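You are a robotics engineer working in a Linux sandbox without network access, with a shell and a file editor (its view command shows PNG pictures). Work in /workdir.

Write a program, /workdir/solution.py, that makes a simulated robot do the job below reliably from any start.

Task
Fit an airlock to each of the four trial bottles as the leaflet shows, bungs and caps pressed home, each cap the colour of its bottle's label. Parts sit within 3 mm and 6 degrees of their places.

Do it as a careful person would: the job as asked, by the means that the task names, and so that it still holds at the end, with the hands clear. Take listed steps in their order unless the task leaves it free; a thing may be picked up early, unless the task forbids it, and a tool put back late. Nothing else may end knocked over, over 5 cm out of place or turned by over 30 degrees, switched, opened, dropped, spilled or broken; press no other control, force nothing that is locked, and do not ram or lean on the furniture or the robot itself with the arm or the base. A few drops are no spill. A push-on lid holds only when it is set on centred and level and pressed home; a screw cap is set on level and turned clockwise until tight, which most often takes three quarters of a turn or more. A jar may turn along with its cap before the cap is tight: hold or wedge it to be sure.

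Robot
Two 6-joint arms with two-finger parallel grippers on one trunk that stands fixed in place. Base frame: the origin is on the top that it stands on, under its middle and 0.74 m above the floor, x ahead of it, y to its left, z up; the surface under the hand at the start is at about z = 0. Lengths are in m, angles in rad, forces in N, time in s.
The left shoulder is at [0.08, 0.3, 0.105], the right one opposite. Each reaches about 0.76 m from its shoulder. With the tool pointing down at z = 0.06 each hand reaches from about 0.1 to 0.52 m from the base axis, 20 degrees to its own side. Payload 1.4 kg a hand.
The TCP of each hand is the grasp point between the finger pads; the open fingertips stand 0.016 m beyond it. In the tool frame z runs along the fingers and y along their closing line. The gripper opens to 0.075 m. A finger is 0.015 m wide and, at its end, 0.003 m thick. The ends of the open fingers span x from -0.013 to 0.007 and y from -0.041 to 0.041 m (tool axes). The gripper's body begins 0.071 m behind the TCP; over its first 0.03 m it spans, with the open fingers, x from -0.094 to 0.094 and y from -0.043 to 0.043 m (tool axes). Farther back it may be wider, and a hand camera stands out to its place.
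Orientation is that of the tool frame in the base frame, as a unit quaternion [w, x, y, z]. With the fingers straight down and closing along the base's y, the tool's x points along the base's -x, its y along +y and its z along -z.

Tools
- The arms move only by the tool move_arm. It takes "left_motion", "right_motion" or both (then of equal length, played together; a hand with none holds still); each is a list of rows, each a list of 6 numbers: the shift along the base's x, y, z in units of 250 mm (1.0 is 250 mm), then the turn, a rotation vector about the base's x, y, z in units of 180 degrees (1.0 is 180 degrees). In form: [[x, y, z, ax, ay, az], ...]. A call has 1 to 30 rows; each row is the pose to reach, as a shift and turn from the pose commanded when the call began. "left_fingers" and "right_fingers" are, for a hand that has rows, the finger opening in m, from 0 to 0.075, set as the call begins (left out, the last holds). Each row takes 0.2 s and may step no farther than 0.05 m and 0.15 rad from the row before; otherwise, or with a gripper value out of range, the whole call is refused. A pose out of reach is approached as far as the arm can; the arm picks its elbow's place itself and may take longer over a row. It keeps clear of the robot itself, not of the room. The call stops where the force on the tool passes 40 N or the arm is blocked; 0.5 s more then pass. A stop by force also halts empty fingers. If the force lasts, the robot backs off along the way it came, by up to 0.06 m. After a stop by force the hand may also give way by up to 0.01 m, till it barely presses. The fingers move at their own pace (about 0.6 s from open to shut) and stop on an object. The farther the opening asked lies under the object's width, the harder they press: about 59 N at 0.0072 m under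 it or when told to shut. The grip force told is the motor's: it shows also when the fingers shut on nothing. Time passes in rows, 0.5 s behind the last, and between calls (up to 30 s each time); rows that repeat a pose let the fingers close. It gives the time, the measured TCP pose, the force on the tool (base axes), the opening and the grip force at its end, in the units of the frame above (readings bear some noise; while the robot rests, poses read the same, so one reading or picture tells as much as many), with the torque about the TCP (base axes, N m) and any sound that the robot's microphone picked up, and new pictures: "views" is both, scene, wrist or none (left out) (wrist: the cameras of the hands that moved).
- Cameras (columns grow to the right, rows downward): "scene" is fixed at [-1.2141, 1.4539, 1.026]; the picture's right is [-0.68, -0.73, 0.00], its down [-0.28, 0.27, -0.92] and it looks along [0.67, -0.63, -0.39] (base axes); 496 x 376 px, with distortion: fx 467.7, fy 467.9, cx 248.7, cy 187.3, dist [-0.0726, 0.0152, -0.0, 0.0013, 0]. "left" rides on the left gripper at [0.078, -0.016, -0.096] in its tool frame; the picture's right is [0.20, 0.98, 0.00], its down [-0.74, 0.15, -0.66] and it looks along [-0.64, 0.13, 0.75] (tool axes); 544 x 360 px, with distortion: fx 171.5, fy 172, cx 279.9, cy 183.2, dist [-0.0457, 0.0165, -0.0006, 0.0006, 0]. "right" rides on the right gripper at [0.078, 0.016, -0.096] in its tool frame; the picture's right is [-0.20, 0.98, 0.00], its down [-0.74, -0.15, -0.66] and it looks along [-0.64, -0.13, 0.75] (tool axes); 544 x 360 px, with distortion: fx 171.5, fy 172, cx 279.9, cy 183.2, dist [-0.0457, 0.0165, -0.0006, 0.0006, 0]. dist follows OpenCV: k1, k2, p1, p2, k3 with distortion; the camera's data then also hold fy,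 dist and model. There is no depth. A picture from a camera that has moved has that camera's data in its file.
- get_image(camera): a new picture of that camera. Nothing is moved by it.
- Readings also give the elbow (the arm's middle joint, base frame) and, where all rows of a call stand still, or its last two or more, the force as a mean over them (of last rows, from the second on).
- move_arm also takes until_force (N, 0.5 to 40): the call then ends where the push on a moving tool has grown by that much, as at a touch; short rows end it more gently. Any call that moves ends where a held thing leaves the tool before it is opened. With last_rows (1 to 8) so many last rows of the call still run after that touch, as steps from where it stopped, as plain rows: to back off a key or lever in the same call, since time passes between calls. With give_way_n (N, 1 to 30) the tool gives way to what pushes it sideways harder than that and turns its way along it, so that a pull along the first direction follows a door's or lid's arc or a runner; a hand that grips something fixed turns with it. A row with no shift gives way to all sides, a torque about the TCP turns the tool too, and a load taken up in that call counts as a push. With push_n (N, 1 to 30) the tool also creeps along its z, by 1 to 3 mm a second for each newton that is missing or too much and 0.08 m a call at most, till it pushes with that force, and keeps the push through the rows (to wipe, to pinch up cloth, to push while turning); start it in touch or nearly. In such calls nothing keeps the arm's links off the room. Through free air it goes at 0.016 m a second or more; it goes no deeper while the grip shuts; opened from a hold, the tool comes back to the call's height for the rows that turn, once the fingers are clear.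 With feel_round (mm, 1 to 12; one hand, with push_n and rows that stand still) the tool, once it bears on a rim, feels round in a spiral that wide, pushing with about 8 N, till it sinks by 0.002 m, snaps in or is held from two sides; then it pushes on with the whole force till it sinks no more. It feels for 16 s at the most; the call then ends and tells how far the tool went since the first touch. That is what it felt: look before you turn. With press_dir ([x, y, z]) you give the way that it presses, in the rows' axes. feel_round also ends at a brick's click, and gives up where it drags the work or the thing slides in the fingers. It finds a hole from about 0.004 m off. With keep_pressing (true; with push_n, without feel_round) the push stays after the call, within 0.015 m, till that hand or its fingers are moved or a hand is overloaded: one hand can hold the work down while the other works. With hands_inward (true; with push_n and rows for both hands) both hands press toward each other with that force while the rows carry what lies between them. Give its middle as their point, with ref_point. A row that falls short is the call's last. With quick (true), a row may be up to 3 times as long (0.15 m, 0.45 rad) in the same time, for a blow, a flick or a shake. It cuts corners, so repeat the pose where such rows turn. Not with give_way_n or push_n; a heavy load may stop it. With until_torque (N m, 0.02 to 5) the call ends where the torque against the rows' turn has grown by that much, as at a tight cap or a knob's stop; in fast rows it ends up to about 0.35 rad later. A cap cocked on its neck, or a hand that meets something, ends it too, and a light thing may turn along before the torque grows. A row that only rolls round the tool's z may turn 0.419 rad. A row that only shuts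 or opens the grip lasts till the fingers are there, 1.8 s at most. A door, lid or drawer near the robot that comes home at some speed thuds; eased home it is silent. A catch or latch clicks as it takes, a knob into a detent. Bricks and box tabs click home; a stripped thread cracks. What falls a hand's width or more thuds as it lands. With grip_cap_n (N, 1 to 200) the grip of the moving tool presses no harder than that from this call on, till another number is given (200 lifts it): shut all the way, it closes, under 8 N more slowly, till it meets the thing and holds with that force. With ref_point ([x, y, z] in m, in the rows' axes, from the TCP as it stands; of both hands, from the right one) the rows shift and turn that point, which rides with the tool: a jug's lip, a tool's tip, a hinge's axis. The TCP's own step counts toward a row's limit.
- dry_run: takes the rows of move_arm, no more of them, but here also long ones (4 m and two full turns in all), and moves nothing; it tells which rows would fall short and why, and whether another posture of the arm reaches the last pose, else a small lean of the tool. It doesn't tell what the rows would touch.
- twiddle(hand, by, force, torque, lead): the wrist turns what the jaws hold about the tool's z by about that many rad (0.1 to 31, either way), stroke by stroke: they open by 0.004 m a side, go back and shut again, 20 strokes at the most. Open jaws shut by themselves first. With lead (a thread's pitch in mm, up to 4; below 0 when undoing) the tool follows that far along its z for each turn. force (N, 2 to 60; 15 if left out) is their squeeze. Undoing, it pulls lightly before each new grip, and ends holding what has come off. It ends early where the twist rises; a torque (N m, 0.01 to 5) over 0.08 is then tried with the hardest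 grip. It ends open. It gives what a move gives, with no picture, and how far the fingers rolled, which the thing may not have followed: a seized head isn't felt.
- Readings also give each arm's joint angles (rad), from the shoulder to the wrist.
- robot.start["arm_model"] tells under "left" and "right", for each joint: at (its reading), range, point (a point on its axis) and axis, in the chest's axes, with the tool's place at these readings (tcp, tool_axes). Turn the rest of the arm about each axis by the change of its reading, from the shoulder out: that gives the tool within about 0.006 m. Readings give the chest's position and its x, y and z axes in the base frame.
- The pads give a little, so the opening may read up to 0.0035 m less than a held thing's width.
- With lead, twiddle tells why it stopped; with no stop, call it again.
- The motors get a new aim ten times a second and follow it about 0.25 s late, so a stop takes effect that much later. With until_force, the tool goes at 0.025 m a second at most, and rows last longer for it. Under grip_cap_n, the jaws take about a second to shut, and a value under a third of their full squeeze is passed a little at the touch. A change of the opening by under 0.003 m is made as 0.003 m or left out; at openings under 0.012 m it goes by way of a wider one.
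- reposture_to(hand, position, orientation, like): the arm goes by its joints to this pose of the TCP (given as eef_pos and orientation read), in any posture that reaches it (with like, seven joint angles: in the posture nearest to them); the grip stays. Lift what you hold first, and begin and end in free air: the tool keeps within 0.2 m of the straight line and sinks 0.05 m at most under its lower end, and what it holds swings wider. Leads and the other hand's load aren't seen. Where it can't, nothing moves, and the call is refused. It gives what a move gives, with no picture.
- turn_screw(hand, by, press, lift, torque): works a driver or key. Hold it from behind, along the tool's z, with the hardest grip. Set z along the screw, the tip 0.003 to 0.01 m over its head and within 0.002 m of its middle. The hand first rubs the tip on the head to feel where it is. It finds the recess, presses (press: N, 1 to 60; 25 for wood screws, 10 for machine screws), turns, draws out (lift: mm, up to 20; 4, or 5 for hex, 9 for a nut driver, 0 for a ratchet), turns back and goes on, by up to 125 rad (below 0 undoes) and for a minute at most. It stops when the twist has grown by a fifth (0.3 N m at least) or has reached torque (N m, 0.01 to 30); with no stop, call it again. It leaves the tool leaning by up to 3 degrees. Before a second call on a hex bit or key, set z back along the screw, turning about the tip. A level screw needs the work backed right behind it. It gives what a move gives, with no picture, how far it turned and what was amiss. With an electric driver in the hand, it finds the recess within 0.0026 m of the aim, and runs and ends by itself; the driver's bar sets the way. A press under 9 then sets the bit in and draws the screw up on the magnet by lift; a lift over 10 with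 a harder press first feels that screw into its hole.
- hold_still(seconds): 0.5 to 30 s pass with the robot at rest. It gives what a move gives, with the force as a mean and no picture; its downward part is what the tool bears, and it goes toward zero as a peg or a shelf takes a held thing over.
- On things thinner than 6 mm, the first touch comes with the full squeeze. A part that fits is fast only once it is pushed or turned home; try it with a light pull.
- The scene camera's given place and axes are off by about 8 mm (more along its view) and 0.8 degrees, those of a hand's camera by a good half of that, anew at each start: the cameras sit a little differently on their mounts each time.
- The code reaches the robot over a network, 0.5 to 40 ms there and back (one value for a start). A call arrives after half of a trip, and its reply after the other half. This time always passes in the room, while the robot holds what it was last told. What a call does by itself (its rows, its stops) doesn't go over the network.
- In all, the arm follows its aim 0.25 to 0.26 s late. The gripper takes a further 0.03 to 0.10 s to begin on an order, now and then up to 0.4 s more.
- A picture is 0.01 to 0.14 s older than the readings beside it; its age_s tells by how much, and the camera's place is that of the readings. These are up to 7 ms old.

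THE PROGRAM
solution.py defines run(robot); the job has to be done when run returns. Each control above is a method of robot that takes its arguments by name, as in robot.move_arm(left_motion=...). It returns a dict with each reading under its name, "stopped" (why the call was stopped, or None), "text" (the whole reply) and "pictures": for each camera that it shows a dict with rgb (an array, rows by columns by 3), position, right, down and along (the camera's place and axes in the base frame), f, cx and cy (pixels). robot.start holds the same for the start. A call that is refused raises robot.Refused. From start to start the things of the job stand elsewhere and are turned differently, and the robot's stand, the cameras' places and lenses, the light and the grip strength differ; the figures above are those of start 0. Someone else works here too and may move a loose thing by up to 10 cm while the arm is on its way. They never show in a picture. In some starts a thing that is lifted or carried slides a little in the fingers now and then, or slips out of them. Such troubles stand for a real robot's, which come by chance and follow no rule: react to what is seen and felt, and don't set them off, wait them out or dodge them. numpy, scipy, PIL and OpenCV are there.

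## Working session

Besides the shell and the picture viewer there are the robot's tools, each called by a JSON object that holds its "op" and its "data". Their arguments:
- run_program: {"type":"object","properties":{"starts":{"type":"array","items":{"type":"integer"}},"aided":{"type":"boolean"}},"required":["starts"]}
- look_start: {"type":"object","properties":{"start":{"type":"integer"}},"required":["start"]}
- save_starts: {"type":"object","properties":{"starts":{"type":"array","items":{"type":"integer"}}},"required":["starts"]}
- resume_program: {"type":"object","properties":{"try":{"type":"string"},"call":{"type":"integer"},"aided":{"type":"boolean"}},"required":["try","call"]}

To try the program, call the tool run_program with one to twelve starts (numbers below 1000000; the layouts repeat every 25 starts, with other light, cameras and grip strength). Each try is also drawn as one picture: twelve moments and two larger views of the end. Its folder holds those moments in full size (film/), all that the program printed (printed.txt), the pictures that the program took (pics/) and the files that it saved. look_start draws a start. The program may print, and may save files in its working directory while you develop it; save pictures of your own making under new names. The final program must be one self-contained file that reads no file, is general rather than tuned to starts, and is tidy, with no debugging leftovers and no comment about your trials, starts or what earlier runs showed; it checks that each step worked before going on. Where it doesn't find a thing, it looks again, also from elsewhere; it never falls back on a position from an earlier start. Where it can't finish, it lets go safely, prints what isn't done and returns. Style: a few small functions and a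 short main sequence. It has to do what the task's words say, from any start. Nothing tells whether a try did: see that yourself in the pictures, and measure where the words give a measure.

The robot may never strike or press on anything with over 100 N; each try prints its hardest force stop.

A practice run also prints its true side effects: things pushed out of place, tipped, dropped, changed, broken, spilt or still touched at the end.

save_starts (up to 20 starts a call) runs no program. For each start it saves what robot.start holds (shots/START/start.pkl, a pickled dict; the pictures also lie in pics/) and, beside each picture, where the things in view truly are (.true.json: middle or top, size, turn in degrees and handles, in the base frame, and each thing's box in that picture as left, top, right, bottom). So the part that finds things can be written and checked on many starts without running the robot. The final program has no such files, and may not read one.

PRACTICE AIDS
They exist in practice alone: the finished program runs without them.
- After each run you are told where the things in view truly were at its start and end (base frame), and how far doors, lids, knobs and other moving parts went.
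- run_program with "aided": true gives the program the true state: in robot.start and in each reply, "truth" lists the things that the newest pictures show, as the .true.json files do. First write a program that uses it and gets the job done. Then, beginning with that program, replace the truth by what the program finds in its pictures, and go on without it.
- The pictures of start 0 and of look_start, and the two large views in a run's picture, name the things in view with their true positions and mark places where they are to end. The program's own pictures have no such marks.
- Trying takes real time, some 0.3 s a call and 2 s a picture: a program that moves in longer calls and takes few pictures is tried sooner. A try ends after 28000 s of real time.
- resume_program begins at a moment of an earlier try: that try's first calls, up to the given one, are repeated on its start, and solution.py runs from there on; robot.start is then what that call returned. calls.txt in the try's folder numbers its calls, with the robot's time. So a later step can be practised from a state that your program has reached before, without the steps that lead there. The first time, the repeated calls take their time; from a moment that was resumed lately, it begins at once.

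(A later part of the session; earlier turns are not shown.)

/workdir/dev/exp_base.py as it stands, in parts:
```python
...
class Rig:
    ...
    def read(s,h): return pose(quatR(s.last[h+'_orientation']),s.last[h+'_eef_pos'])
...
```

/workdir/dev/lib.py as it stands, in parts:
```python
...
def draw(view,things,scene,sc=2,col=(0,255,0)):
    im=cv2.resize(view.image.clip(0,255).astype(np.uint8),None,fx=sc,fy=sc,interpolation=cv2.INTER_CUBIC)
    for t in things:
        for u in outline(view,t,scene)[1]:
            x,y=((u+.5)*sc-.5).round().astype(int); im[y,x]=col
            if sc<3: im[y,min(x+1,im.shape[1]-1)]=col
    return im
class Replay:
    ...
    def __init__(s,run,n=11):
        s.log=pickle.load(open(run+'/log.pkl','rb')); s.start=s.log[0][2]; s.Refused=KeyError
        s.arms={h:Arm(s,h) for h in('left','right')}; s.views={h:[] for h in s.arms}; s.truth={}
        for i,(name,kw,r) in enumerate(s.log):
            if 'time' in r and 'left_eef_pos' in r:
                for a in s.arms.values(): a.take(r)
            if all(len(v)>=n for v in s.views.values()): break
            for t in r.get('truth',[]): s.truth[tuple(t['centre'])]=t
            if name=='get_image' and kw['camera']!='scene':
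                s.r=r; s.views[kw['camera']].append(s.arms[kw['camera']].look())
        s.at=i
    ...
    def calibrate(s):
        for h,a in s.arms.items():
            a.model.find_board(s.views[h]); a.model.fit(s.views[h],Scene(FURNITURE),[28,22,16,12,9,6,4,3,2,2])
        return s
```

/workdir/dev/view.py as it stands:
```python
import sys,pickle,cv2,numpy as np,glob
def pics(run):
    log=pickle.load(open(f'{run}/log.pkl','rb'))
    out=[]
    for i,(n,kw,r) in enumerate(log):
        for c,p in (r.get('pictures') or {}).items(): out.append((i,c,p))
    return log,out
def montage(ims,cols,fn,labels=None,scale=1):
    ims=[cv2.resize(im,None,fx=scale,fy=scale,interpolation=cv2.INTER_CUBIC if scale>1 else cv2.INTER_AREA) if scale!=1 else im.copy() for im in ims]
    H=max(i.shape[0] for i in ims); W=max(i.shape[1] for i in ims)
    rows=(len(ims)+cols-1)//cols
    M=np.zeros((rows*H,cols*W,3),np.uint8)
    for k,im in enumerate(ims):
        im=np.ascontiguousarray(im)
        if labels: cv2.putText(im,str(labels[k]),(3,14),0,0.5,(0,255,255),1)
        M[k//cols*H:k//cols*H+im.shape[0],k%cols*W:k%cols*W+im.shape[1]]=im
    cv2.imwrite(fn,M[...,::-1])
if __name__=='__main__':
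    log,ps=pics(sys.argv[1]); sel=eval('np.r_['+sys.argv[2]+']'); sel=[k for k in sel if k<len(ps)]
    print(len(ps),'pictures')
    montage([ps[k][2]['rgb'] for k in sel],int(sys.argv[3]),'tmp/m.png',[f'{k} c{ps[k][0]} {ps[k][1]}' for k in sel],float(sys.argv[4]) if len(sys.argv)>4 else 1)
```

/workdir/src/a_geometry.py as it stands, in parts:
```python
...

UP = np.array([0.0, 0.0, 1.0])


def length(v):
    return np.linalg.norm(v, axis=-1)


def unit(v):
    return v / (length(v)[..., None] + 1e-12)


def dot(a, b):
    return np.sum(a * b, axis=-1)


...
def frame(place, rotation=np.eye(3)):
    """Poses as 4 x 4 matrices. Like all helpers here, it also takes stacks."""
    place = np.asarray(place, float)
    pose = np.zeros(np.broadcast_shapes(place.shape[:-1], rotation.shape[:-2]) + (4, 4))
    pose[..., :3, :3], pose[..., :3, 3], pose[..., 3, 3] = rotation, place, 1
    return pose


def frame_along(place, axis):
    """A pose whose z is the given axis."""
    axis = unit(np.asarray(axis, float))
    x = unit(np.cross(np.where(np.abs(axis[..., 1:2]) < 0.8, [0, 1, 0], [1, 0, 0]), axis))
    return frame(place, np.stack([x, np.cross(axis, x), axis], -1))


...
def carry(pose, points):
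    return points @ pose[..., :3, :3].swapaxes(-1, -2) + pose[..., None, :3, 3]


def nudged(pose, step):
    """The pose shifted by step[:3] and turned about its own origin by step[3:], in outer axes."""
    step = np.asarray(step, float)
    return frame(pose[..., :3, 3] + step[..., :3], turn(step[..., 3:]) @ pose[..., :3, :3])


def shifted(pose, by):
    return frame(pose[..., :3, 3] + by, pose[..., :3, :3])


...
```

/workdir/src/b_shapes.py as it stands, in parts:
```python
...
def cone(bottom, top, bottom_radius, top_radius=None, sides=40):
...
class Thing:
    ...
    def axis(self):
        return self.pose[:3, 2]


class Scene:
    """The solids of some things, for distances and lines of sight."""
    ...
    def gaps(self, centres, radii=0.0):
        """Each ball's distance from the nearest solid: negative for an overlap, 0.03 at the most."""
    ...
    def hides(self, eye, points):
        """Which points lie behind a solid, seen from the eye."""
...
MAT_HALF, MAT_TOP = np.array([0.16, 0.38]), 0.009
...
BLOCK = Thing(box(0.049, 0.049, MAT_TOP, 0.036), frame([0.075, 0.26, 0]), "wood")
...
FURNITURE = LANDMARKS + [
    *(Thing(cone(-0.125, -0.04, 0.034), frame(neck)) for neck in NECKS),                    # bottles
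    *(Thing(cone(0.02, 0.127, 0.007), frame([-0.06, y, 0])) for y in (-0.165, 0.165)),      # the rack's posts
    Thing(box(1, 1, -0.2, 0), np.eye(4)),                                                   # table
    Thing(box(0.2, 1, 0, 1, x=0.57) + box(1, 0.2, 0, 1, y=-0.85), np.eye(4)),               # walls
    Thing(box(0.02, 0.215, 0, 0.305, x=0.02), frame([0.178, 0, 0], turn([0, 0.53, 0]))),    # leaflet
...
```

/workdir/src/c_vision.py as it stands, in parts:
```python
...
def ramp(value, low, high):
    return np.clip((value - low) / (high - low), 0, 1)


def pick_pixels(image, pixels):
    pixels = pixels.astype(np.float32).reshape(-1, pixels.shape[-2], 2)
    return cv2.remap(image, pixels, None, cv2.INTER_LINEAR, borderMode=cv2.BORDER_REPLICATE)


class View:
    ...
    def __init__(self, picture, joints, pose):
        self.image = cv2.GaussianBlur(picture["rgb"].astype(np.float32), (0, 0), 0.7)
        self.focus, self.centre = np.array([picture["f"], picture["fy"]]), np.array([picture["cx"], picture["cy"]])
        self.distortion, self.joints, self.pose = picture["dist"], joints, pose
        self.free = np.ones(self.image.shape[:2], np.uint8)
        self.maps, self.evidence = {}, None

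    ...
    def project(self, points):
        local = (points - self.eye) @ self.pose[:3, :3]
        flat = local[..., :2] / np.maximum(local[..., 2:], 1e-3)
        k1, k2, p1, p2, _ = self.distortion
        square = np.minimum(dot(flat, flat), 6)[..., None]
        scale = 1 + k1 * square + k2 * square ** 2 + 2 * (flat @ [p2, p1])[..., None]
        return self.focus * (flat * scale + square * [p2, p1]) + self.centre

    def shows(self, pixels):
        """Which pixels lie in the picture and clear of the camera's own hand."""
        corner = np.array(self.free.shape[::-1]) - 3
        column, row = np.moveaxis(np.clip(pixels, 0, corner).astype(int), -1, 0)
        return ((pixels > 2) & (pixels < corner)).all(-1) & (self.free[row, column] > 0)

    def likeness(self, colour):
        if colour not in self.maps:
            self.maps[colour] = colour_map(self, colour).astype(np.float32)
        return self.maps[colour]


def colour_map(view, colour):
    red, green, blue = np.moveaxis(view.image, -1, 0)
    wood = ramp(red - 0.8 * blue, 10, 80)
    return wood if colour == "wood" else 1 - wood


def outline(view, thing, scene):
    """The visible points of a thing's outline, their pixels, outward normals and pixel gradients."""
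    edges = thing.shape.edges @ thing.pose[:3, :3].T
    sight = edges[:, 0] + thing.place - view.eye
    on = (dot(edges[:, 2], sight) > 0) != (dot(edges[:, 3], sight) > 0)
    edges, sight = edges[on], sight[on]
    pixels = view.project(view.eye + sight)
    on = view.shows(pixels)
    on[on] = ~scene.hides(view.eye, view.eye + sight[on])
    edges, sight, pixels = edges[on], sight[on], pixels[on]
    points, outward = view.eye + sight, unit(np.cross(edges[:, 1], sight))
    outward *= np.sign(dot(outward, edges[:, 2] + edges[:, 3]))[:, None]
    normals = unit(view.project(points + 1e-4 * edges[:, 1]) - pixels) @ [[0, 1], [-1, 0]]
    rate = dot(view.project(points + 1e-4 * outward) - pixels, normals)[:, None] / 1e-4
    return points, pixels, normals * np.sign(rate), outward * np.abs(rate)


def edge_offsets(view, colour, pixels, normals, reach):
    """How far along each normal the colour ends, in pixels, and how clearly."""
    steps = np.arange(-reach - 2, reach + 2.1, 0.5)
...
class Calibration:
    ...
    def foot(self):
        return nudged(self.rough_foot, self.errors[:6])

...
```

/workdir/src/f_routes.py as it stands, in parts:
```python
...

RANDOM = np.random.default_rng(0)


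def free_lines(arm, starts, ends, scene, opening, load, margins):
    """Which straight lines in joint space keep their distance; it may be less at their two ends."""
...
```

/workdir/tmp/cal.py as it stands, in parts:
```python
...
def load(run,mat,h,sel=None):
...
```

View /workdir/tmp/m.png

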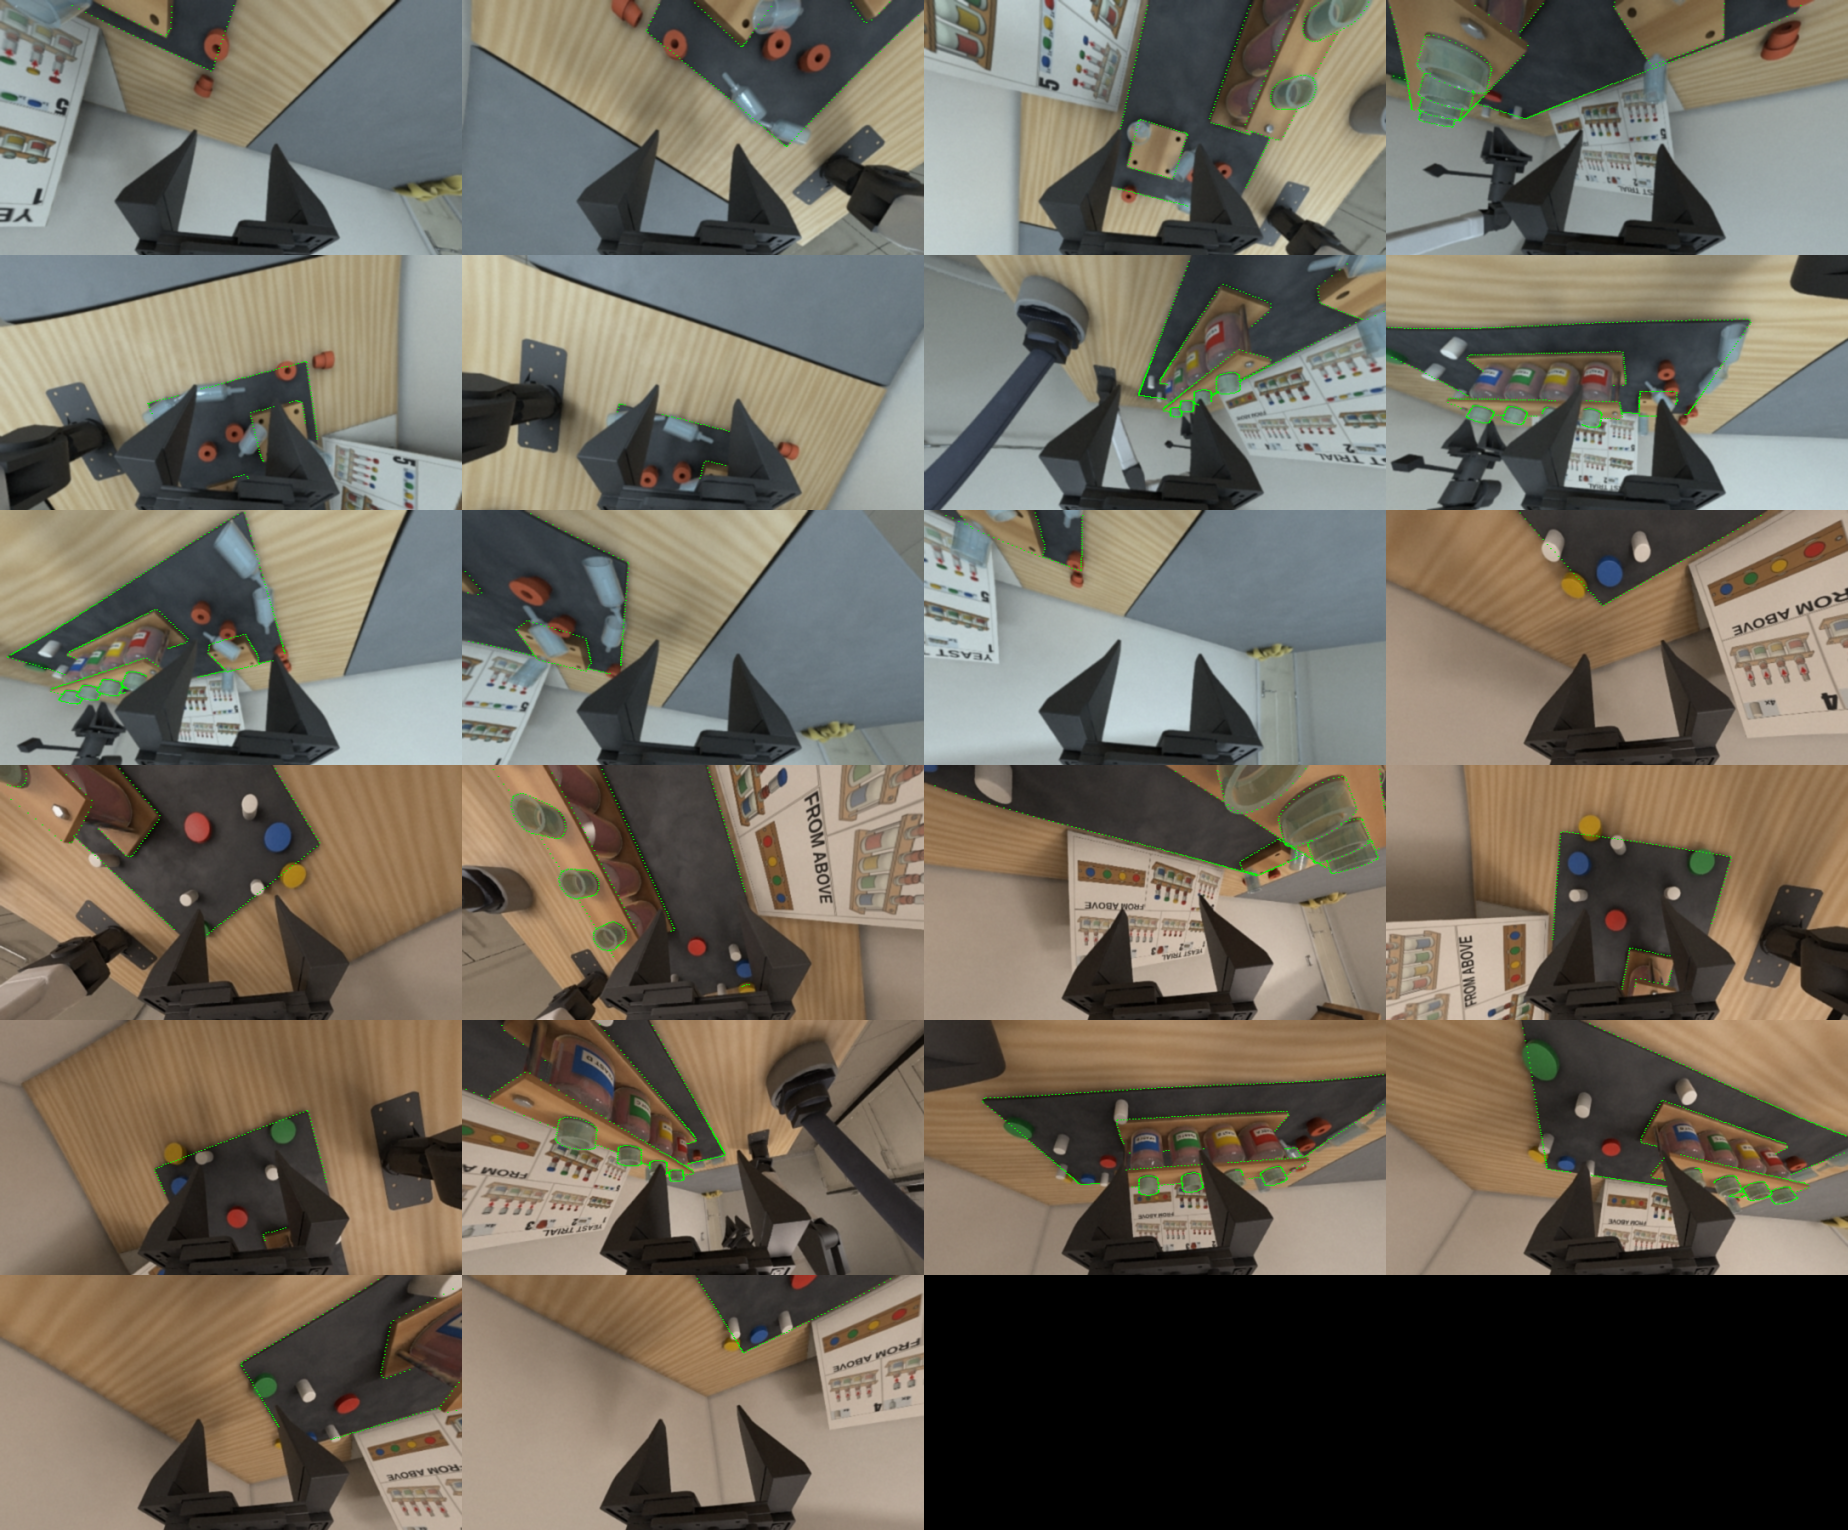

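```bash
cd /workdir; cat >> dev/lib.py <<'E'
def true_parts(R):
    "truth in the board frame: kind, colour, centre, tilt, yaw"
    lay=int(R.name.split('start')[-1])%25; T=dict(R.truth)
    for f in glob.glob(f'/workdir/shots/{lay}/pics/*.true.json'):
        import json; j=json.load(open(f)); j=j if isinstance(j,list) else j.get('things',j)
        for t in j: T.setdefault(tuple(t['centre']),t)
    a=R.arms['left']; m=a.foot-a.model.foot[:3,3]; mat=np.array([min((.305,.355),key=lambda x:abs(x-m[0])),min((-.05,0,.05),key=lambda y:abs(y-m[1])),0])
    for t in T.values():
        if t['name']=='black work board': mat=np.array([*t['centre'][:2],0])
    out=[]
    for t in T.values():
        k=t['name'].split()[-1]; c=np.array(t['centre'])-mat
        if k in('bung','body','cup','cap') and not any(o[0]==k and length(o[2]-c)<.005 for o in out): out.append((k,t['name'].split()[0] if k=='cap' else k,c,t['tilt'],t['yaw']))
    return out
E
sed -i "s/s.log=pickle.load(open(run+'\/log.pkl','rb')); s.start/s.name=run; s.log=pickle.load(open(run+'\/log.pkl','rb')); s.start/" dev/lib.py
cat > tmp/col.py <<'E'
import sys; sys.path.insert(0,'dev')
from lib import *
S=Scene(FURNITURE); rng=np.random.default_rng(0); D={}
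G=np.mgrid[-.3:.3:.015,-.56:.52:.015,0:1].reshape(3,-1).T; onmat=(abs(G[:,:2])<MAT_HALF-.01).all(1); off=(abs(G[:,:2])>MAT_HALF+.02).any(1); G[onmat,2]=.009
for run in sorted(glob.glob('runs/00[789]*')):
    R=Replay(run).calibrate(); P=true_parts(R); print(run,len(P))
    for h in R.views:
        refs=[]
        for v in R.views[h]:
            u=v.project(G); ok=v.shows(u)&~S.hides(v.eye,G+[0,0,.002]); c=pick_pixels(v.image,u)[0]
            if (ok&off).sum()<30 or (ok&onmat).sum()<10: continue
            w=np.median(c[ok&off],0); m=np.median(c[ok&onmat],0); refs.append(np.r_[w,m])
            add=lambda k,c:D.setdefault(k,[]).append(np.log((c+8)/(w+8)))
            add('table',c[ok&off][::40]); add('mat',c[ok&onmat][::30])
            B=np.r_[rng.uniform([.035,.22,.036],[.115,.3,.036],(10,3)),rng.uniform([-.087,-.17,.122],[-.08,.17,.122],(10,3))]; u=v.project(B); o=v.shows(u)&~S.hides(v.eye,B+[0,0,.002])
            add('wood',pick_pixels(v.image,u)[0][o])
            for k,col,c0,tilt,yaw in P:
                if length(c0-v.eye)>.4: continue
                X=c0+rng.uniform(-1,1,(6,3))*{'bung':.009,'cap':[.011,.011,.006],'cup':.005,'body':.006}[k]; u=v.project(X); o=v.shows(u)&~S.hides(v.eye,X)
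                if k=='body': col='body'+('M' if (abs(c0[:2])<MAT_HALF-.03).all() else 'T')
                add(col,pick_pixels(v.image,u)[0][o])
        if len(sys.argv)>1: print(h,np.mean(refs,0).round(),np.std(refs,0).round())
im=np.full((700,1800,3),255,np.uint8)
COL=dict(table=(200,160,90),mat=(0,0,0),wood=(120,70,0),bung=(255,110,0),red=(255,0,0),yellow=(220,220,0),green=(0,170,0),blue=(0,0,255),cup=(255,0,255),bodyM=(0,200,220),bodyT=(0,110,130))
for k,d in D.items():
    d=np.vstack(d); f=np.c_[d[:,0]-d[:,1],d[:,2]-d[:,1],d[:,1]]; print(k,len(d),np.percentile(f,[10,50,90],axis=0).T.tolist().__repr__() if 0 else np.percentile(f,[10,50,90],axis=0).T.ravel())
    for a,b,l in f[:1500]:
        cv2.circle(im,(int(400+a*300),int(450-b*300)),1,COL[k],-1); cv2.circle(im,(int(1350+b*300),int(200-l*300)),1,COL[k],-1)
for t in np.arange(-2,2,.5):
    im[::4,np.clip(int(400+t*300),0,899)]=0; im[np.clip(int(450-t*300),0,699),:900:4]=0; im[::4,np.clip(int(1350+t*300),900,1799)]=0; im[np.clip(int(200-t*300),0,699),900::4]=0
im[:,400]=0; im[450,:900]=0; im[:,1350]=0; im[200,900:]=0
cv2.imwrite('tmp/m.png',im[...,::-1])
E
python3 tmp/col.py v
```

```text
runs/007_start100 16
left [181. 156. 115.  64.  63.  59.] [13. 13. 10.  5.  6.  6.]
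right [163. 129.  92.  60.  55.  52.] [11. 12. 12.  4.  4.  4.]
runs/007_start101 16
left [170. 137. 100.  58.  53.  49.] [20. 16. 11.  7.  5.  5.]
right [141. 114.  82.  54.  52.  50.] [5. 5. 4. 4. 4. 4.]
runs/007_start103 16
left [180. 146. 110.  63.  59.  58.] [17. 13. 11.  6.  6.  6.]
right [147. 119.  90.  56.  53.  53.] [10.  9.  8.  4.  4.  4.]
runs/007_start105 16
left [159. 148. 119.  52.  57.  60.] [19. 17. 14.  5.  5.  5.]
right [153. 121.  87.  57.  52.  49.] [9. 8. 9. 4. 4. 4.]
table 985 [-0.05 -0.    0.02 -0.04  0.    0.08 -0.27 -0.    0.14]
mat 762 [-0.19 -0.16  0.02  0.06  0.26  0.29 -1.04 -0.79 -0.44]
wood 596 [ 0.04  0.09  0.13 -0.15 -0.1  -0.01 -0.31 -0.11  0.03]
bodyT 248 [-0.27 -0.24 -0.22  0.24  0.27  0.3  -0.24 -0.    0.2 ]
bodyM 260 [-0.27 -0.24 -0.21  0.24  0.27  0.3  -0.23 -0.07  0.12]
bung 500 [ 0.47  0.52  0.61 -0.16 -0.08 -0.02 -1.38 -0.76 -0.51]
cup 495 [-0.16 -0.14 -0.09  0.15  0.22  0.24 -0.29  0.11  0.41]
red 138 [ 0.48  0.81  0.88  0.05  0.09  0.22 -0.87 -0.76 -0.25]
yellow 125 [ 0.02  0.04  0.05 -1.05 -0.94 -0.59 -0.03  0.1   0.18]
green 104 [-0.88 -0.82 -0.68 -0.32 -0.29 -0.16 -0.29 -0.07  0.  ]
blue 139 [-0.63 -0.59 -0.39  0.63  0.75  0.77 -0.5  -0.4  -0.2 ]
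```

View /workdir/tmp/m.png

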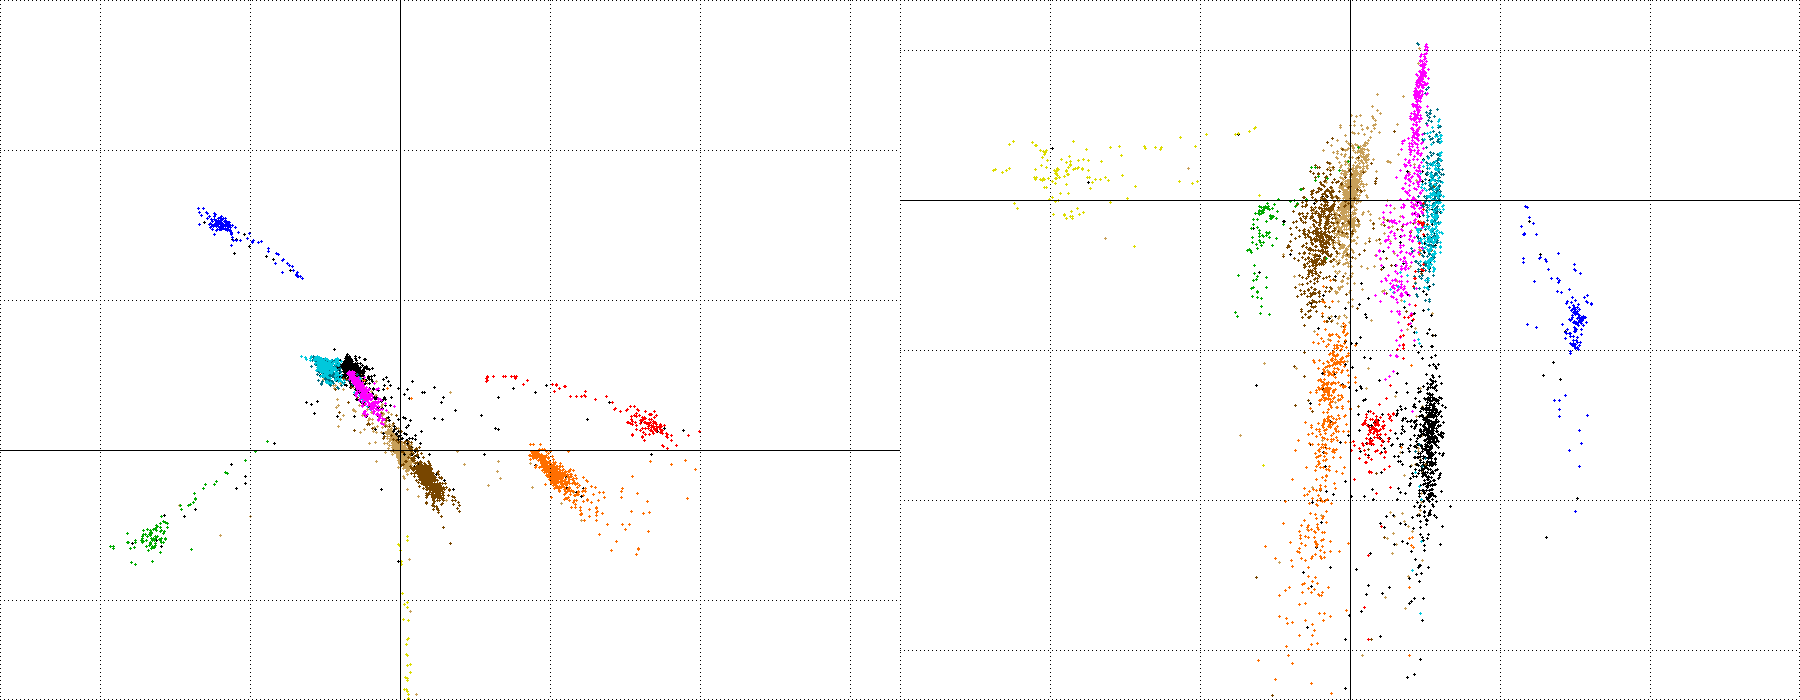

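```bash
cd /workdir; python3 - <<'E'
p='/workdir/src/c_vision.py'; s=open(p).read()
a=s.index('def colour_map'); b=s.index('def outline')
s=s[:a]+'''def colour_map(view, colour):
    """How much each pixel looks like a material, judged against the colour of the table."""
    if colour in ("wood", "not wood"):
        wood = ramp(view.image[..., 0] - 0.8 * view.image[..., 2], 10, 80)
        return wood if colour == "wood" else 1 - wood
    red, light, blue = np.moveaxis(np.log((view.image + 8) / (view.table_colour + 8)), -1, 0)
    red, blue = red - light, blue - light
    crimson, pale = ramp(blue + 0.3 * red, 0.15, 0.27), ramp(light, -0.6, -0.25) * ramp(blue, 0.45, 0.35)
    return {"bung": lambda: ramp(red + blue, 0.17, 0.35) * ramp(red, 0.1, 0.3) * (1 - crimson),
            "body": lambda: pale * ramp(red, -0.14, -0.21) * ramp(blue, 0.08, 0.18),
            "cup": lambda: pale * ramp(red, -0.23, -0.18) * ramp(red, 0.05, -0.03) * ramp(blue, 0.07, 0.16),
            "red": lambda: ramp(red + blue, 0.35, 0.55) * crimson,
            "yellow": lambda: ramp(blue, -0.25, -0.5) * ramp(red, 0.3, 0.15) * ramp(red, -0.4, -0.2),
            "green": lambda: ramp(red, -0.28, -0.45) * ramp(blue, 0.15, 0),
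            "blue": lambda: ramp(blue, 0.33, 0.48) * ramp(red, -0.15, -0.3)}[colour]()


def table_colour(views, scene):
    spots = np.mgrid[-0.25:0.3:0.02, -0.56:0.52:0.02, 0:1].reshape(3, -1).T + 0.002 * UP
    spots = spots[(np.abs(spots[:, :2]) > MAT_HALF + 0.02).any(1)]
    return np.median(np.vstack([pick_pixels(view.image, view.project(spots))[0, view.sees(spots, scene)]
                                for view in views]), 0)


'''+s[b:]
s=s.replace('''    def likeness(self, colour):''','''    def sees(self, points, scene):
        seen = self.shows(self.project(points))
        seen[seen] = ~scene.hides(self.eye, points[seen])
        return seen

    def likeness(self, colour):''')
s=s.replace("self.maps, self.evidence = {}, None","self.maps, self.table_colour = {}, None")
s=s.replace('''    pixels = view.project(view.eye + sight)
    on = view.shows(pixels)
    on[on] = ~scene.hides(view.eye, view.eye + sight[on])
    edges, sight, pixels = edges[on], sight[on], pixels[on]
    points, outward = view.eye + sight, unit(np.cross(edges[:, 1], sight))
''','''    on = view.sees(view.eye + sight, scene)
    edges, sight = edges[on], sight[on]
    points, pixels, outward = view.eye + sight, view.project(view.eye + sight), unit(np.cross(edges[:, 1], sight))
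''')
open(p,'w').write(s)
p='/workdir/src/f_routes.py'; s=open(p).read()
s=s.replace("RANDOM = np.random.default_rng(0)\n\n\n","\n"); open(p,'w').write(s)
p='/workdir/src/a_geometry.py'; s=open(p).read()
s=s.replace("UP = np.array([0.0, 0.0, 1.0])\n","UP = np.array([0.0, 0.0, 1.0])\nRANDOM = np.random.default_rng(0)\n"); open(p,'w').write(s)
E
cat > src/d_parts.py <<'E'
# ---------------------------------------------------------------------------- the parts


class Kind:
    """A kind of part. Its sections (bottom, top and their radii, in mm) run along z as it is fitted."""

    def __init__(self, name, sections):
        sections = np.array(sections) / 1000
        self.name, self.shape = name, sum((cone(*s) for s in sections[1:]), cone(*sections[0]))
        self.rims = np.c_[sections[:, :2].ravel(), sections[:, 2:].ravel()]
        self.half_length, self.radius = self.rims.max(0)
        heights = np.linspace(-1, 1, int(self.half_length / 0.003) + 2) * (self.half_length - 0.002)
        self.profile = np.c_[heights, np.interp(heights, *self.rims.T)]
        self.inside, self.outside = self.fringe(-0.002), self.fringe(0.003)

    def fringe(self, beyond):
        """Points just beyond the outline, as seen from an eye in the part's x-z plane."""
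        sides = [[0, side * (radius + beyond), height] for height, radius in self.profile for side in (1, -1)]
        ends = [np.sign(height) * np.array([(radius + beyond) * np.cos(t), (radius + beyond) * np.sin(t),
                                            self.half_length + beyond])
                for height, radius in self.rims[[0, -1]] for t in np.linspace(-1.2, 1.2, 3 + int(radius / 0.003))]
        return np.array(sides + ends)


BUNG = Kind("bung", [(-15.5, 0, 11.2, 14), (0, 15.5, 16.3, 16.3)])
BODY = Kind("body", [(-46, -20, 4, 4), (-20, -15, 7, 7), (-15, -5, 7, 17), (-5, 46, 17, 17)])
CUP = Kind("cup", [(-19, 19, 11, 10.4)])
CAP = Kind("cap", [(-7.5, 7.5, 20.3, 20.3)])
CAP_COLOURS = ("red", "yellow", "green", "blue")


class Part(Thing):
    def __init__(self, kind, pose, colour):
        super().__init__(kind.shape, pose, colour)
        self.kind = kind


def ground_height(points, block=True):
    on_mat = (np.abs(points[..., :2]) < MAT_HALF).all(-1)
    on_block = (np.abs(points[..., :2] - BLOCK.place[:2]) < BLOCK.shape.solids[0, 3]).all(-1) & block
    return np.where(on_block, 0.036, MAT_TOP * on_mat)


def resting(kind, poses):
    """The poses, raised or lowered until the part touches the ground. A stem stands in the block's holes."""
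    ring = np.linspace(0, 2 * np.pi, 16, endpoint=False)
    points = carry(poses, np.array([[r * np.cos(t), r * np.sin(t), h] for h, r in kind.rims for t in ring]))
    block = (kind is not BODY) | (poses[..., 2, 2, None] < 0.95)
    return shifted(poses, (ground_height(points, block) - points[..., 2]).max(-1)[..., None] * UP)


def view_weights(views, place, scene):
    """How much each view can tell about a place."""
    return np.array([view.sees(place[None], scene)[0] * ramp(length(view.eye - place), 0.6, 0.15) ** 2
                     for view in views])


def match(kind, colour, poses, views, weights):
    """How well the colour fills each pose's outline and ends there: about 1 at best, 0 for nothing."""
    score, seen = np.zeros(len(poses)), 0.15
    for view, weight in zip(views, weights):
        if weight > 0:
            places, axes = poses[:, :3, 3], poses[:, :3, 2]
            sight = places - view.eye
            side = unit(np.cross(axes, sight)) * np.where(dot(axes, sight) > 0, -1, 1)[:, None]
            facing = frame(places, np.stack([np.cross(side, axes), side, axes], -1))
            inside, outside = (view.project(carry(facing, points)) for points in (kind.inside, kind.outside))
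            shown = view.shows(inside) & view.shows(outside)
            contrast = pick_pixels(view.likeness(colour), inside) - pick_pixels(view.likeness(colour), outside)
            score, seen = score + weight * (contrast * shown).mean(1), seen + weight * shown.mean(1)
    return score / seen


def jostled(poses, shift, tilt):
    steps = RANDOM.normal(0, 1, poses.shape[:-2] + (6,)) * np.repeat([shift, tilt], 3)
    return nudged(poses, steps)


def best_pose(kind, colour, near, views, scene):
    """The resting pose about a place that matches the views best, and its match."""
    weights = view_weights(views, near, scene)
    weights *= weights >= np.sort(weights)[-6:][0]
    headings = np.linspace(0, 2 * np.pi, 16, endpoint=False)
    axes = [UP, -UP] + [[np.cos(t), np.sin(t), rise] for t in headings for rise in (0, 0.6)]
    span = np.linspace(-1, 1, 7) * (0.7 * kind.half_length + 0.005)
    poses = frame_along(near + np.array([[x, y, 0] for x in span for y in span]), np.array(axes)[:, None])
    for keep, shift, tilt in [(12, 0.004, 0.15), (8, 0.003, 0.12), (4, 0.002, 0.08), (2, 0.001, 0.05), (1, 0, 0)]:
        poses = resting(kind, poses)
        scores = match(kind, colour, poses.reshape(-1, 4, 4), views, weights).reshape(poses.shape[:2])
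        order = np.argsort(-scores.max(1))[:keep]
        leaders = poses[order, scores.argmax(1)[order]][:, None]
        poses = np.concatenate([leaders, jostled(np.repeat(leaders, 50, 1), shift, tilt)], 1)
    return poses[0, 0], scores.max()


def likely_places(colour, views, scene):
    """Places on the table that show the colour in most views, the likeliest first."""
    grid = np.moveaxis(np.mgrid[-0.3:0.32:0.006, -0.6:0.56:0.006, 0:1], 0, -1)[:, :, 0]
    grid[..., 2] = ground_height(grid) + (0.03 if colour == "body" else 0.012)
    votes, seen = 0, 0.15
    for view in views:
        pixels = view.project(grid)
        weight = view.shows(pixels) * ramp(length(grid - view.eye), 0.6, 0.15) ** 2
        votes, seen = votes + weight * pick_pixels(view.likeness(colour), pixels), seen + weight
    votes = votes / seen * (scene.gaps(grid) > 0.008)
    votes = cv2.GaussianBlur(votes, (0, 0), 1) - cv2.GaussianBlur(votes, (0, 0), 6)
    peaks = (votes == cv2.dilate(votes, np.ones((7, 7)))) & (votes > 0.08)
    return grid[peaks][np.argsort(-votes[peaks])]


def clashes(part, others):
    return bool(others) and Scene(others).gaps(part.place + part.kind.profile[:, :1] * part.axis).min() < 0.003


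def find_parts(kind, colour, count, views, known):
    """Up to so many parts that the views show besides the known things."""
    scene, guesses, found = Scene(FURNITURE), [], []
    places = [p for p in likely_places(colour, views, scene) if Scene(FURNITURE + known).gaps(p) > 0]
    for place in places[:3 * count + 1]:
        pose, score = best_pose(kind, colour, place, views, scene)
        guesses.append((score, Part(kind, pose, colour)))
    for score, part in sorted(guesses, key=lambda guess: -guess[0]):
        if score > 0.25 and len(found) < count and not clashes(part, known + found):
            part.score = score
            found.append(part)
    return found
E
cat >> dev/lib.py <<'E'
def prepared(run):
    R=Replay(run).calibrate(); S=Scene(FURNITURE)
    for h in R.views:
        c=table_colour(R.views[h],S)
        for v in R.views[h]: v.table_colour=c
    R.all=R.views['left']+R.views['right']; return R
E
cat > tmp/det.py <<'E'
import sys; sys.path.insert(0,'dev')
from lib import *
for run in sorted(sum((glob.glob('runs/'+a) for a in sys.argv[1:]),[])):
    R=prepared(run); P=true_parts(R); t=time.time(); F=[]; s=''
    for kind,col,n in [(CAP,c,1) for c in CAP_COLOURS]+[(BUNG,'bung',4),(BODY,'body',4),(CUP,'cup',4)]:
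        f=find_parts(kind,col,n,R.all,F); F+=f
        for k,c,c0,tilt,yaw in P:
            if c!=col: continue
            p=min(f,key=lambda p:length(p.place-c0)) if f else None
            if p is None or length(p.place-c0)>.02: s+=f'\n   MISSED {c} {c0*1000} tilt {tilt}; found {[(p.place*1000,round(p.score,2)) for p in f]}\n'; continue
            tl=np.degrees(np.arccos(p.axis[2])); e=length(p.place-c0)*1000; bad=e>4 or abs(tl-tilt)>15
            s+=f' {c[:3]}:{p.score:.2f}/{e:.0f}'+(f'[!{tilt}/{tl:.0f}]' if bad else '')
    print(run[5:],f'{time.time()-t:.0f}s',s,flush=True)
E
python3 tmp/det.py '007*'
```

```text
007_start100 5s  red:0.81/6[!17/152] yel:0.91/1[!22/157] gre:0.90/2[!0/174] blu:0.78/2[!0/173] bun:0.87/1 bun:0.85/1 bun:0.73/2[!0/95] bun:0.74/2 bod:0.38/2 bod:0.38/16[!90/51] bod:0.33/9[!90/78] bod:0.38/11[!0/154] cup:0.76/2[!0/173] cup:0.70/2[!0/174] cup:0.81/2[!0/176] cup:0.78/1[!0/176]
007_start101 5s  red:0.87/3[!0/172] yel:0.90/2 gre:0.89/3 blu:0.84/3 bun:0.74/2 bun:0.73/2 bun:0.78/1 bun:0.74/2
   MISSED body [ 40. 225.  56.] tilt 0; found [(array([ -4.91, 278.13,  26.11]), np.float64(0.43))]

   MISSED body [-27. 357.  26.] tilt 90; found [(array([ -4.91, 278.13,  26.11]), np.float64(0.43))]

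   MISSED body [143. 390.  46.] tilt 0; found [(array([ -4.91, 278.13,  26.11]), np.float64(0.43))]
 bod:0.43/2 cup:0.79/7[!89/78] cup:0.65/3[!0/169] cup:0.76/5[!89/80] cup:0.75/2[!0/176]
007_start103 5s  red:0.88/2[!0/173] yel:0.85/1[!0/179] gre:0.82/1[!20/160] blu:0.87/1[!0/177] bun:0.79/1 bun:0.77/0 bun:0.84/1 bun:0.77/1 bod:0.32/3 bod:0.64/1 bod:0.54/2 bod:0.54/3 cup:0.75/1[!0/177] cup:0.77/2[!0/176] cup:0.89/2 cup:0.82/1[!0/177]
007_start105 5s  red:0.88/2 yel:0.89/2 gre:0.93/1[!0/178] blu:0.83/2[!0/172] bun:0.77/2 bun:0.84/1 bun:0.75/1 bun:0.74/1 bod:0.48/3 bod:0.52/3 bod:0.30/2 bod:0.33/7[!56/54] cup:0.73/2[!0/176] cup:0.90/1[!0/178] cup:0.90/1[!0/177] cup:0.83/2[!0/173]
```

```bash
cd /workdir; cat > tmp/t.py <<'E'
import sys; sys.path.insert(0,'dev')
from lib import *
ims=[]
for run,k in [('007_start100',1),('007_start101',1),('007_start101',9),('007_start105',1)]:
    R=prepared('runs/'+run); v=R.all[k]; print(v.table_colour)
    red,light,blue=np.moveaxis(np.log((v.image+8)/(v.table_colour+8)),-1,0); red,blue=red-light,blue-light
    g=lambda m:np.dstack([(m*255).clip(0,255).astype(np.uint8)]*3)
    ims+=[x[:200,:] for x in(v.image.astype(np.uint8),g(v.likeness('body')),g(ramp(-red,0,.3)))]
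montage(ims,3,'tmp/m.png',scale=1.1)
E
python3 tmp/t.py
```

```text
[181.59 156.65 116.23]
[171.24 138.63 101.52]
[171.24 138.63 101.52]
[159.97 148.87 120.06]
```

View /workdir/tmp/m.png

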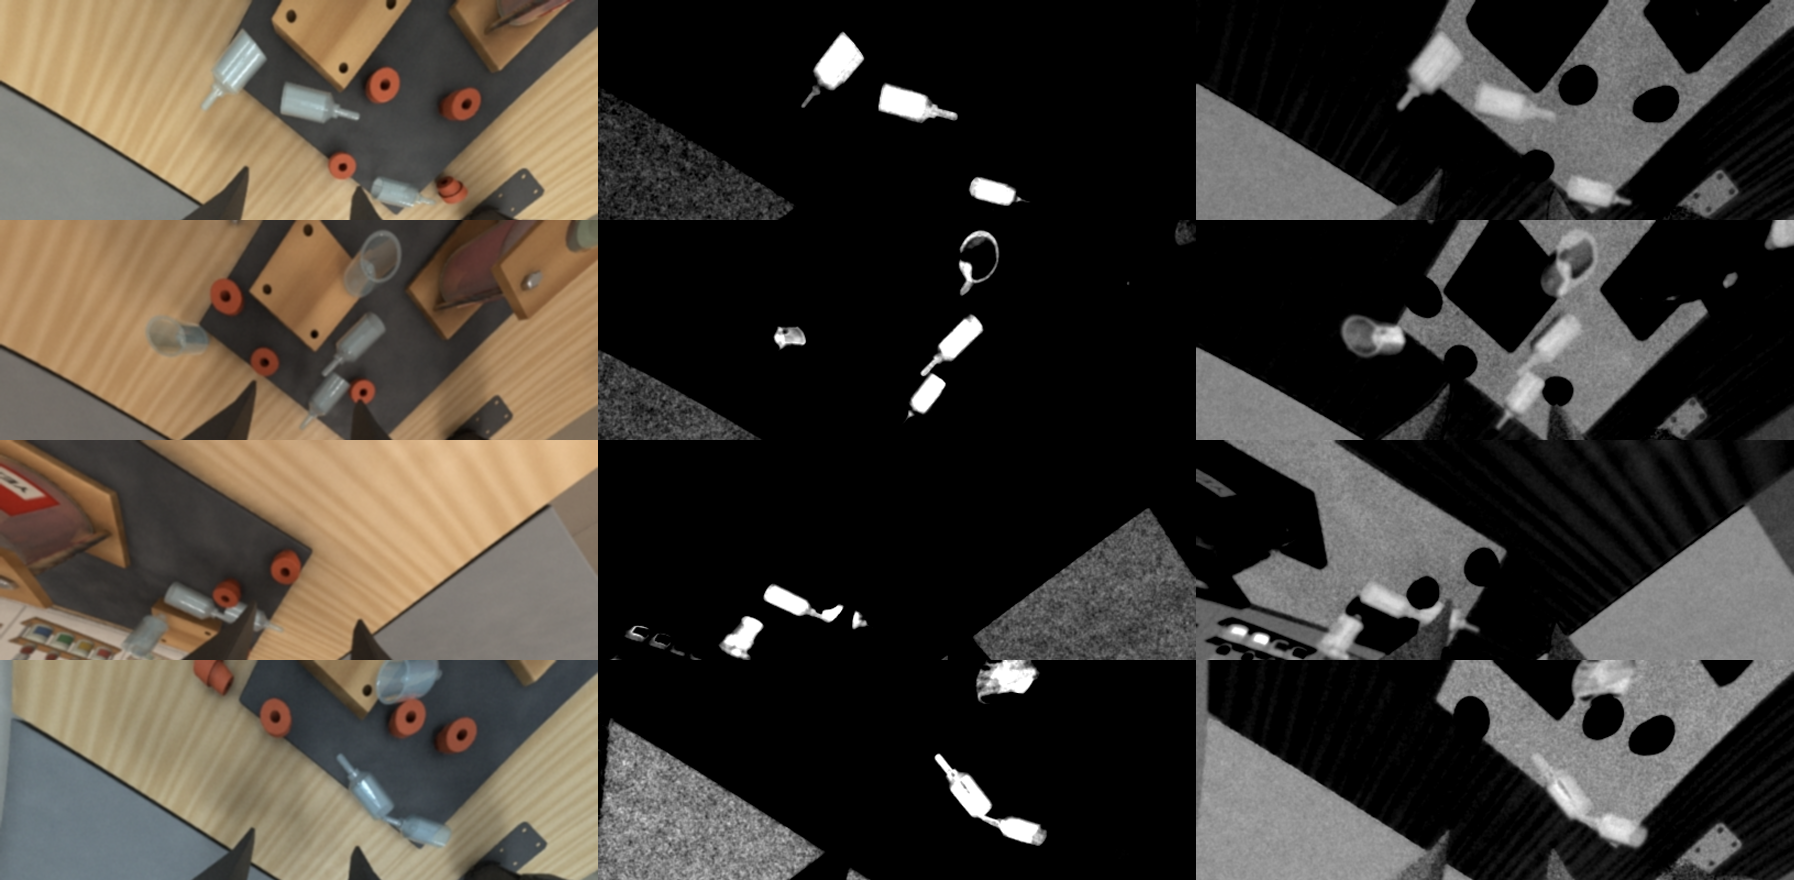

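```bash
cd /workdir; python3 - <<'E'
p='/workdir/src/c_vision.py'; s=open(p).read()
s=s.replace('''    red, light, blue = np.moveaxis(np.log((view.image + 8) / (view.table_colour + 8)), -1, 0)
''','''    relative = (view.image + 8) / (view.table_colour + 8)
    red, light, blue = np.moveaxis(np.log(relative), -1, 0)
''')
s=s.replace('''"body": lambda: pale * ramp(red, -0.14, -0.21) * ramp(blue, 0.08, 0.18),''','''"body": lambda: (ramp(relative @ [-3.15, 2.63, 1.11] - 0.6, 0.12, 0.5) * ramp(red, -0.42, -0.32)
                             * (0.6 + 0.4 * ramp(red, -0.16, -0.22))),''')
open(p,'w').write(s)
E
sed -i "s/(BODY,'body',4),(CUP,'cup',4)/(CUP,'cup',4),(BODY,'body',4)/; s/abs(tl-tilt)>15/(abs(tl-tilt) if k in('bung','body') else min(abs(tl-tilt),abs(180-tl-tilt)))>15/" tmp/det.py; python3 tmp/det.py '007*'
cat > tmp/t.py <<'E'
import sys; sys.path.insert(0,'dev')
from lib import *
ims=[]
for run in['007_start100','007_start101','007_start105']:
    R=prepared('runs/'+run); F=find_parts(BODY,'body',4,R.all,[]); S=Scene(FURNITURE+F)
    for p in F:
        w=view_weights(R.all,p.place,Scene(FURNITURE))
        for k in np.argsort(-w)[:2]:
            v=R.all[k]; u=(v.project(p.place)*3).astype(int)+150; im=np.pad(draw(v,[p],S,3),((150,150),(150,150),(0,0))); ims.append(im[u[1]-130:u[1]+130,u[0]-140:u[0]+140])
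montage(ims,6,'tmp/m.png')
E
python3 tmp/t.py
```

```text
007_start100 6s  red:0.81/6[!17/152] yel:0.91/1 gre:0.90/2 blu:0.78/2 bun:0.87/1 bun:0.85/1 bun:0.73/2[!0/95] bun:0.74/2 cup:0.75/2 cup:0.69/1 cup:0.81/2 cup:0.78/2 bod:0.60/1 bod:0.60/0 bod:0.55/1 bod:0.36/4[!0/1]
007_start101 6s  red:0.87/3 yel:0.90/2 gre:0.89/3 blu:0.84/3 bun:0.74/2 bun:0.73/2 bun:0.78/1 bun:0.74/2 cup:0.79/6[!89/78] cup:0.64/2 cup:0.77/6[!89/79] cup:0.74/2
   MISSED body [ 40. 225.  56.] tilt 0; found [(array([ -5.77, 277.79,  26.1 ]), np.float64(0.47)), (array([-26.51, 356.45,  26.57]), np.float64(0.44))]
 bod:0.44/1
   MISSED body [143. 390.  46.] tilt 0; found [(array([ -5.77, 277.79,  26.1 ]), np.float64(0.47)), (array([-26.51, 356.45,  26.57]), np.float64(0.44))]
 bod:0.47/1
007_start103 5s  red:0.88/2 yel:0.85/1 gre:0.82/1 blu:0.87/1 bun:0.79/1 bun:0.77/0 bun:0.84/1 bun:0.77/1 cup:0.75/2 cup:0.76/2 cup:0.88/2 cup:0.82/1 bod:0.34/5[!0/4] bod:0.70/2 bod:0.58/2 bod:0.58/1
007_start105 6s  red:0.88/2 yel:0.89/2 gre:0.93/1 blu:0.83/2 bun:0.77/2 bun:0.84/1 bun:0.75/1 bun:0.74/1 cup:0.73/2 cup:0.90/0 cup:0.89/1 cup:0.84/1 bod:0.56/0 bod:0.58/1 bod:0.25/2 bod:0.38/4[!56/54]
```

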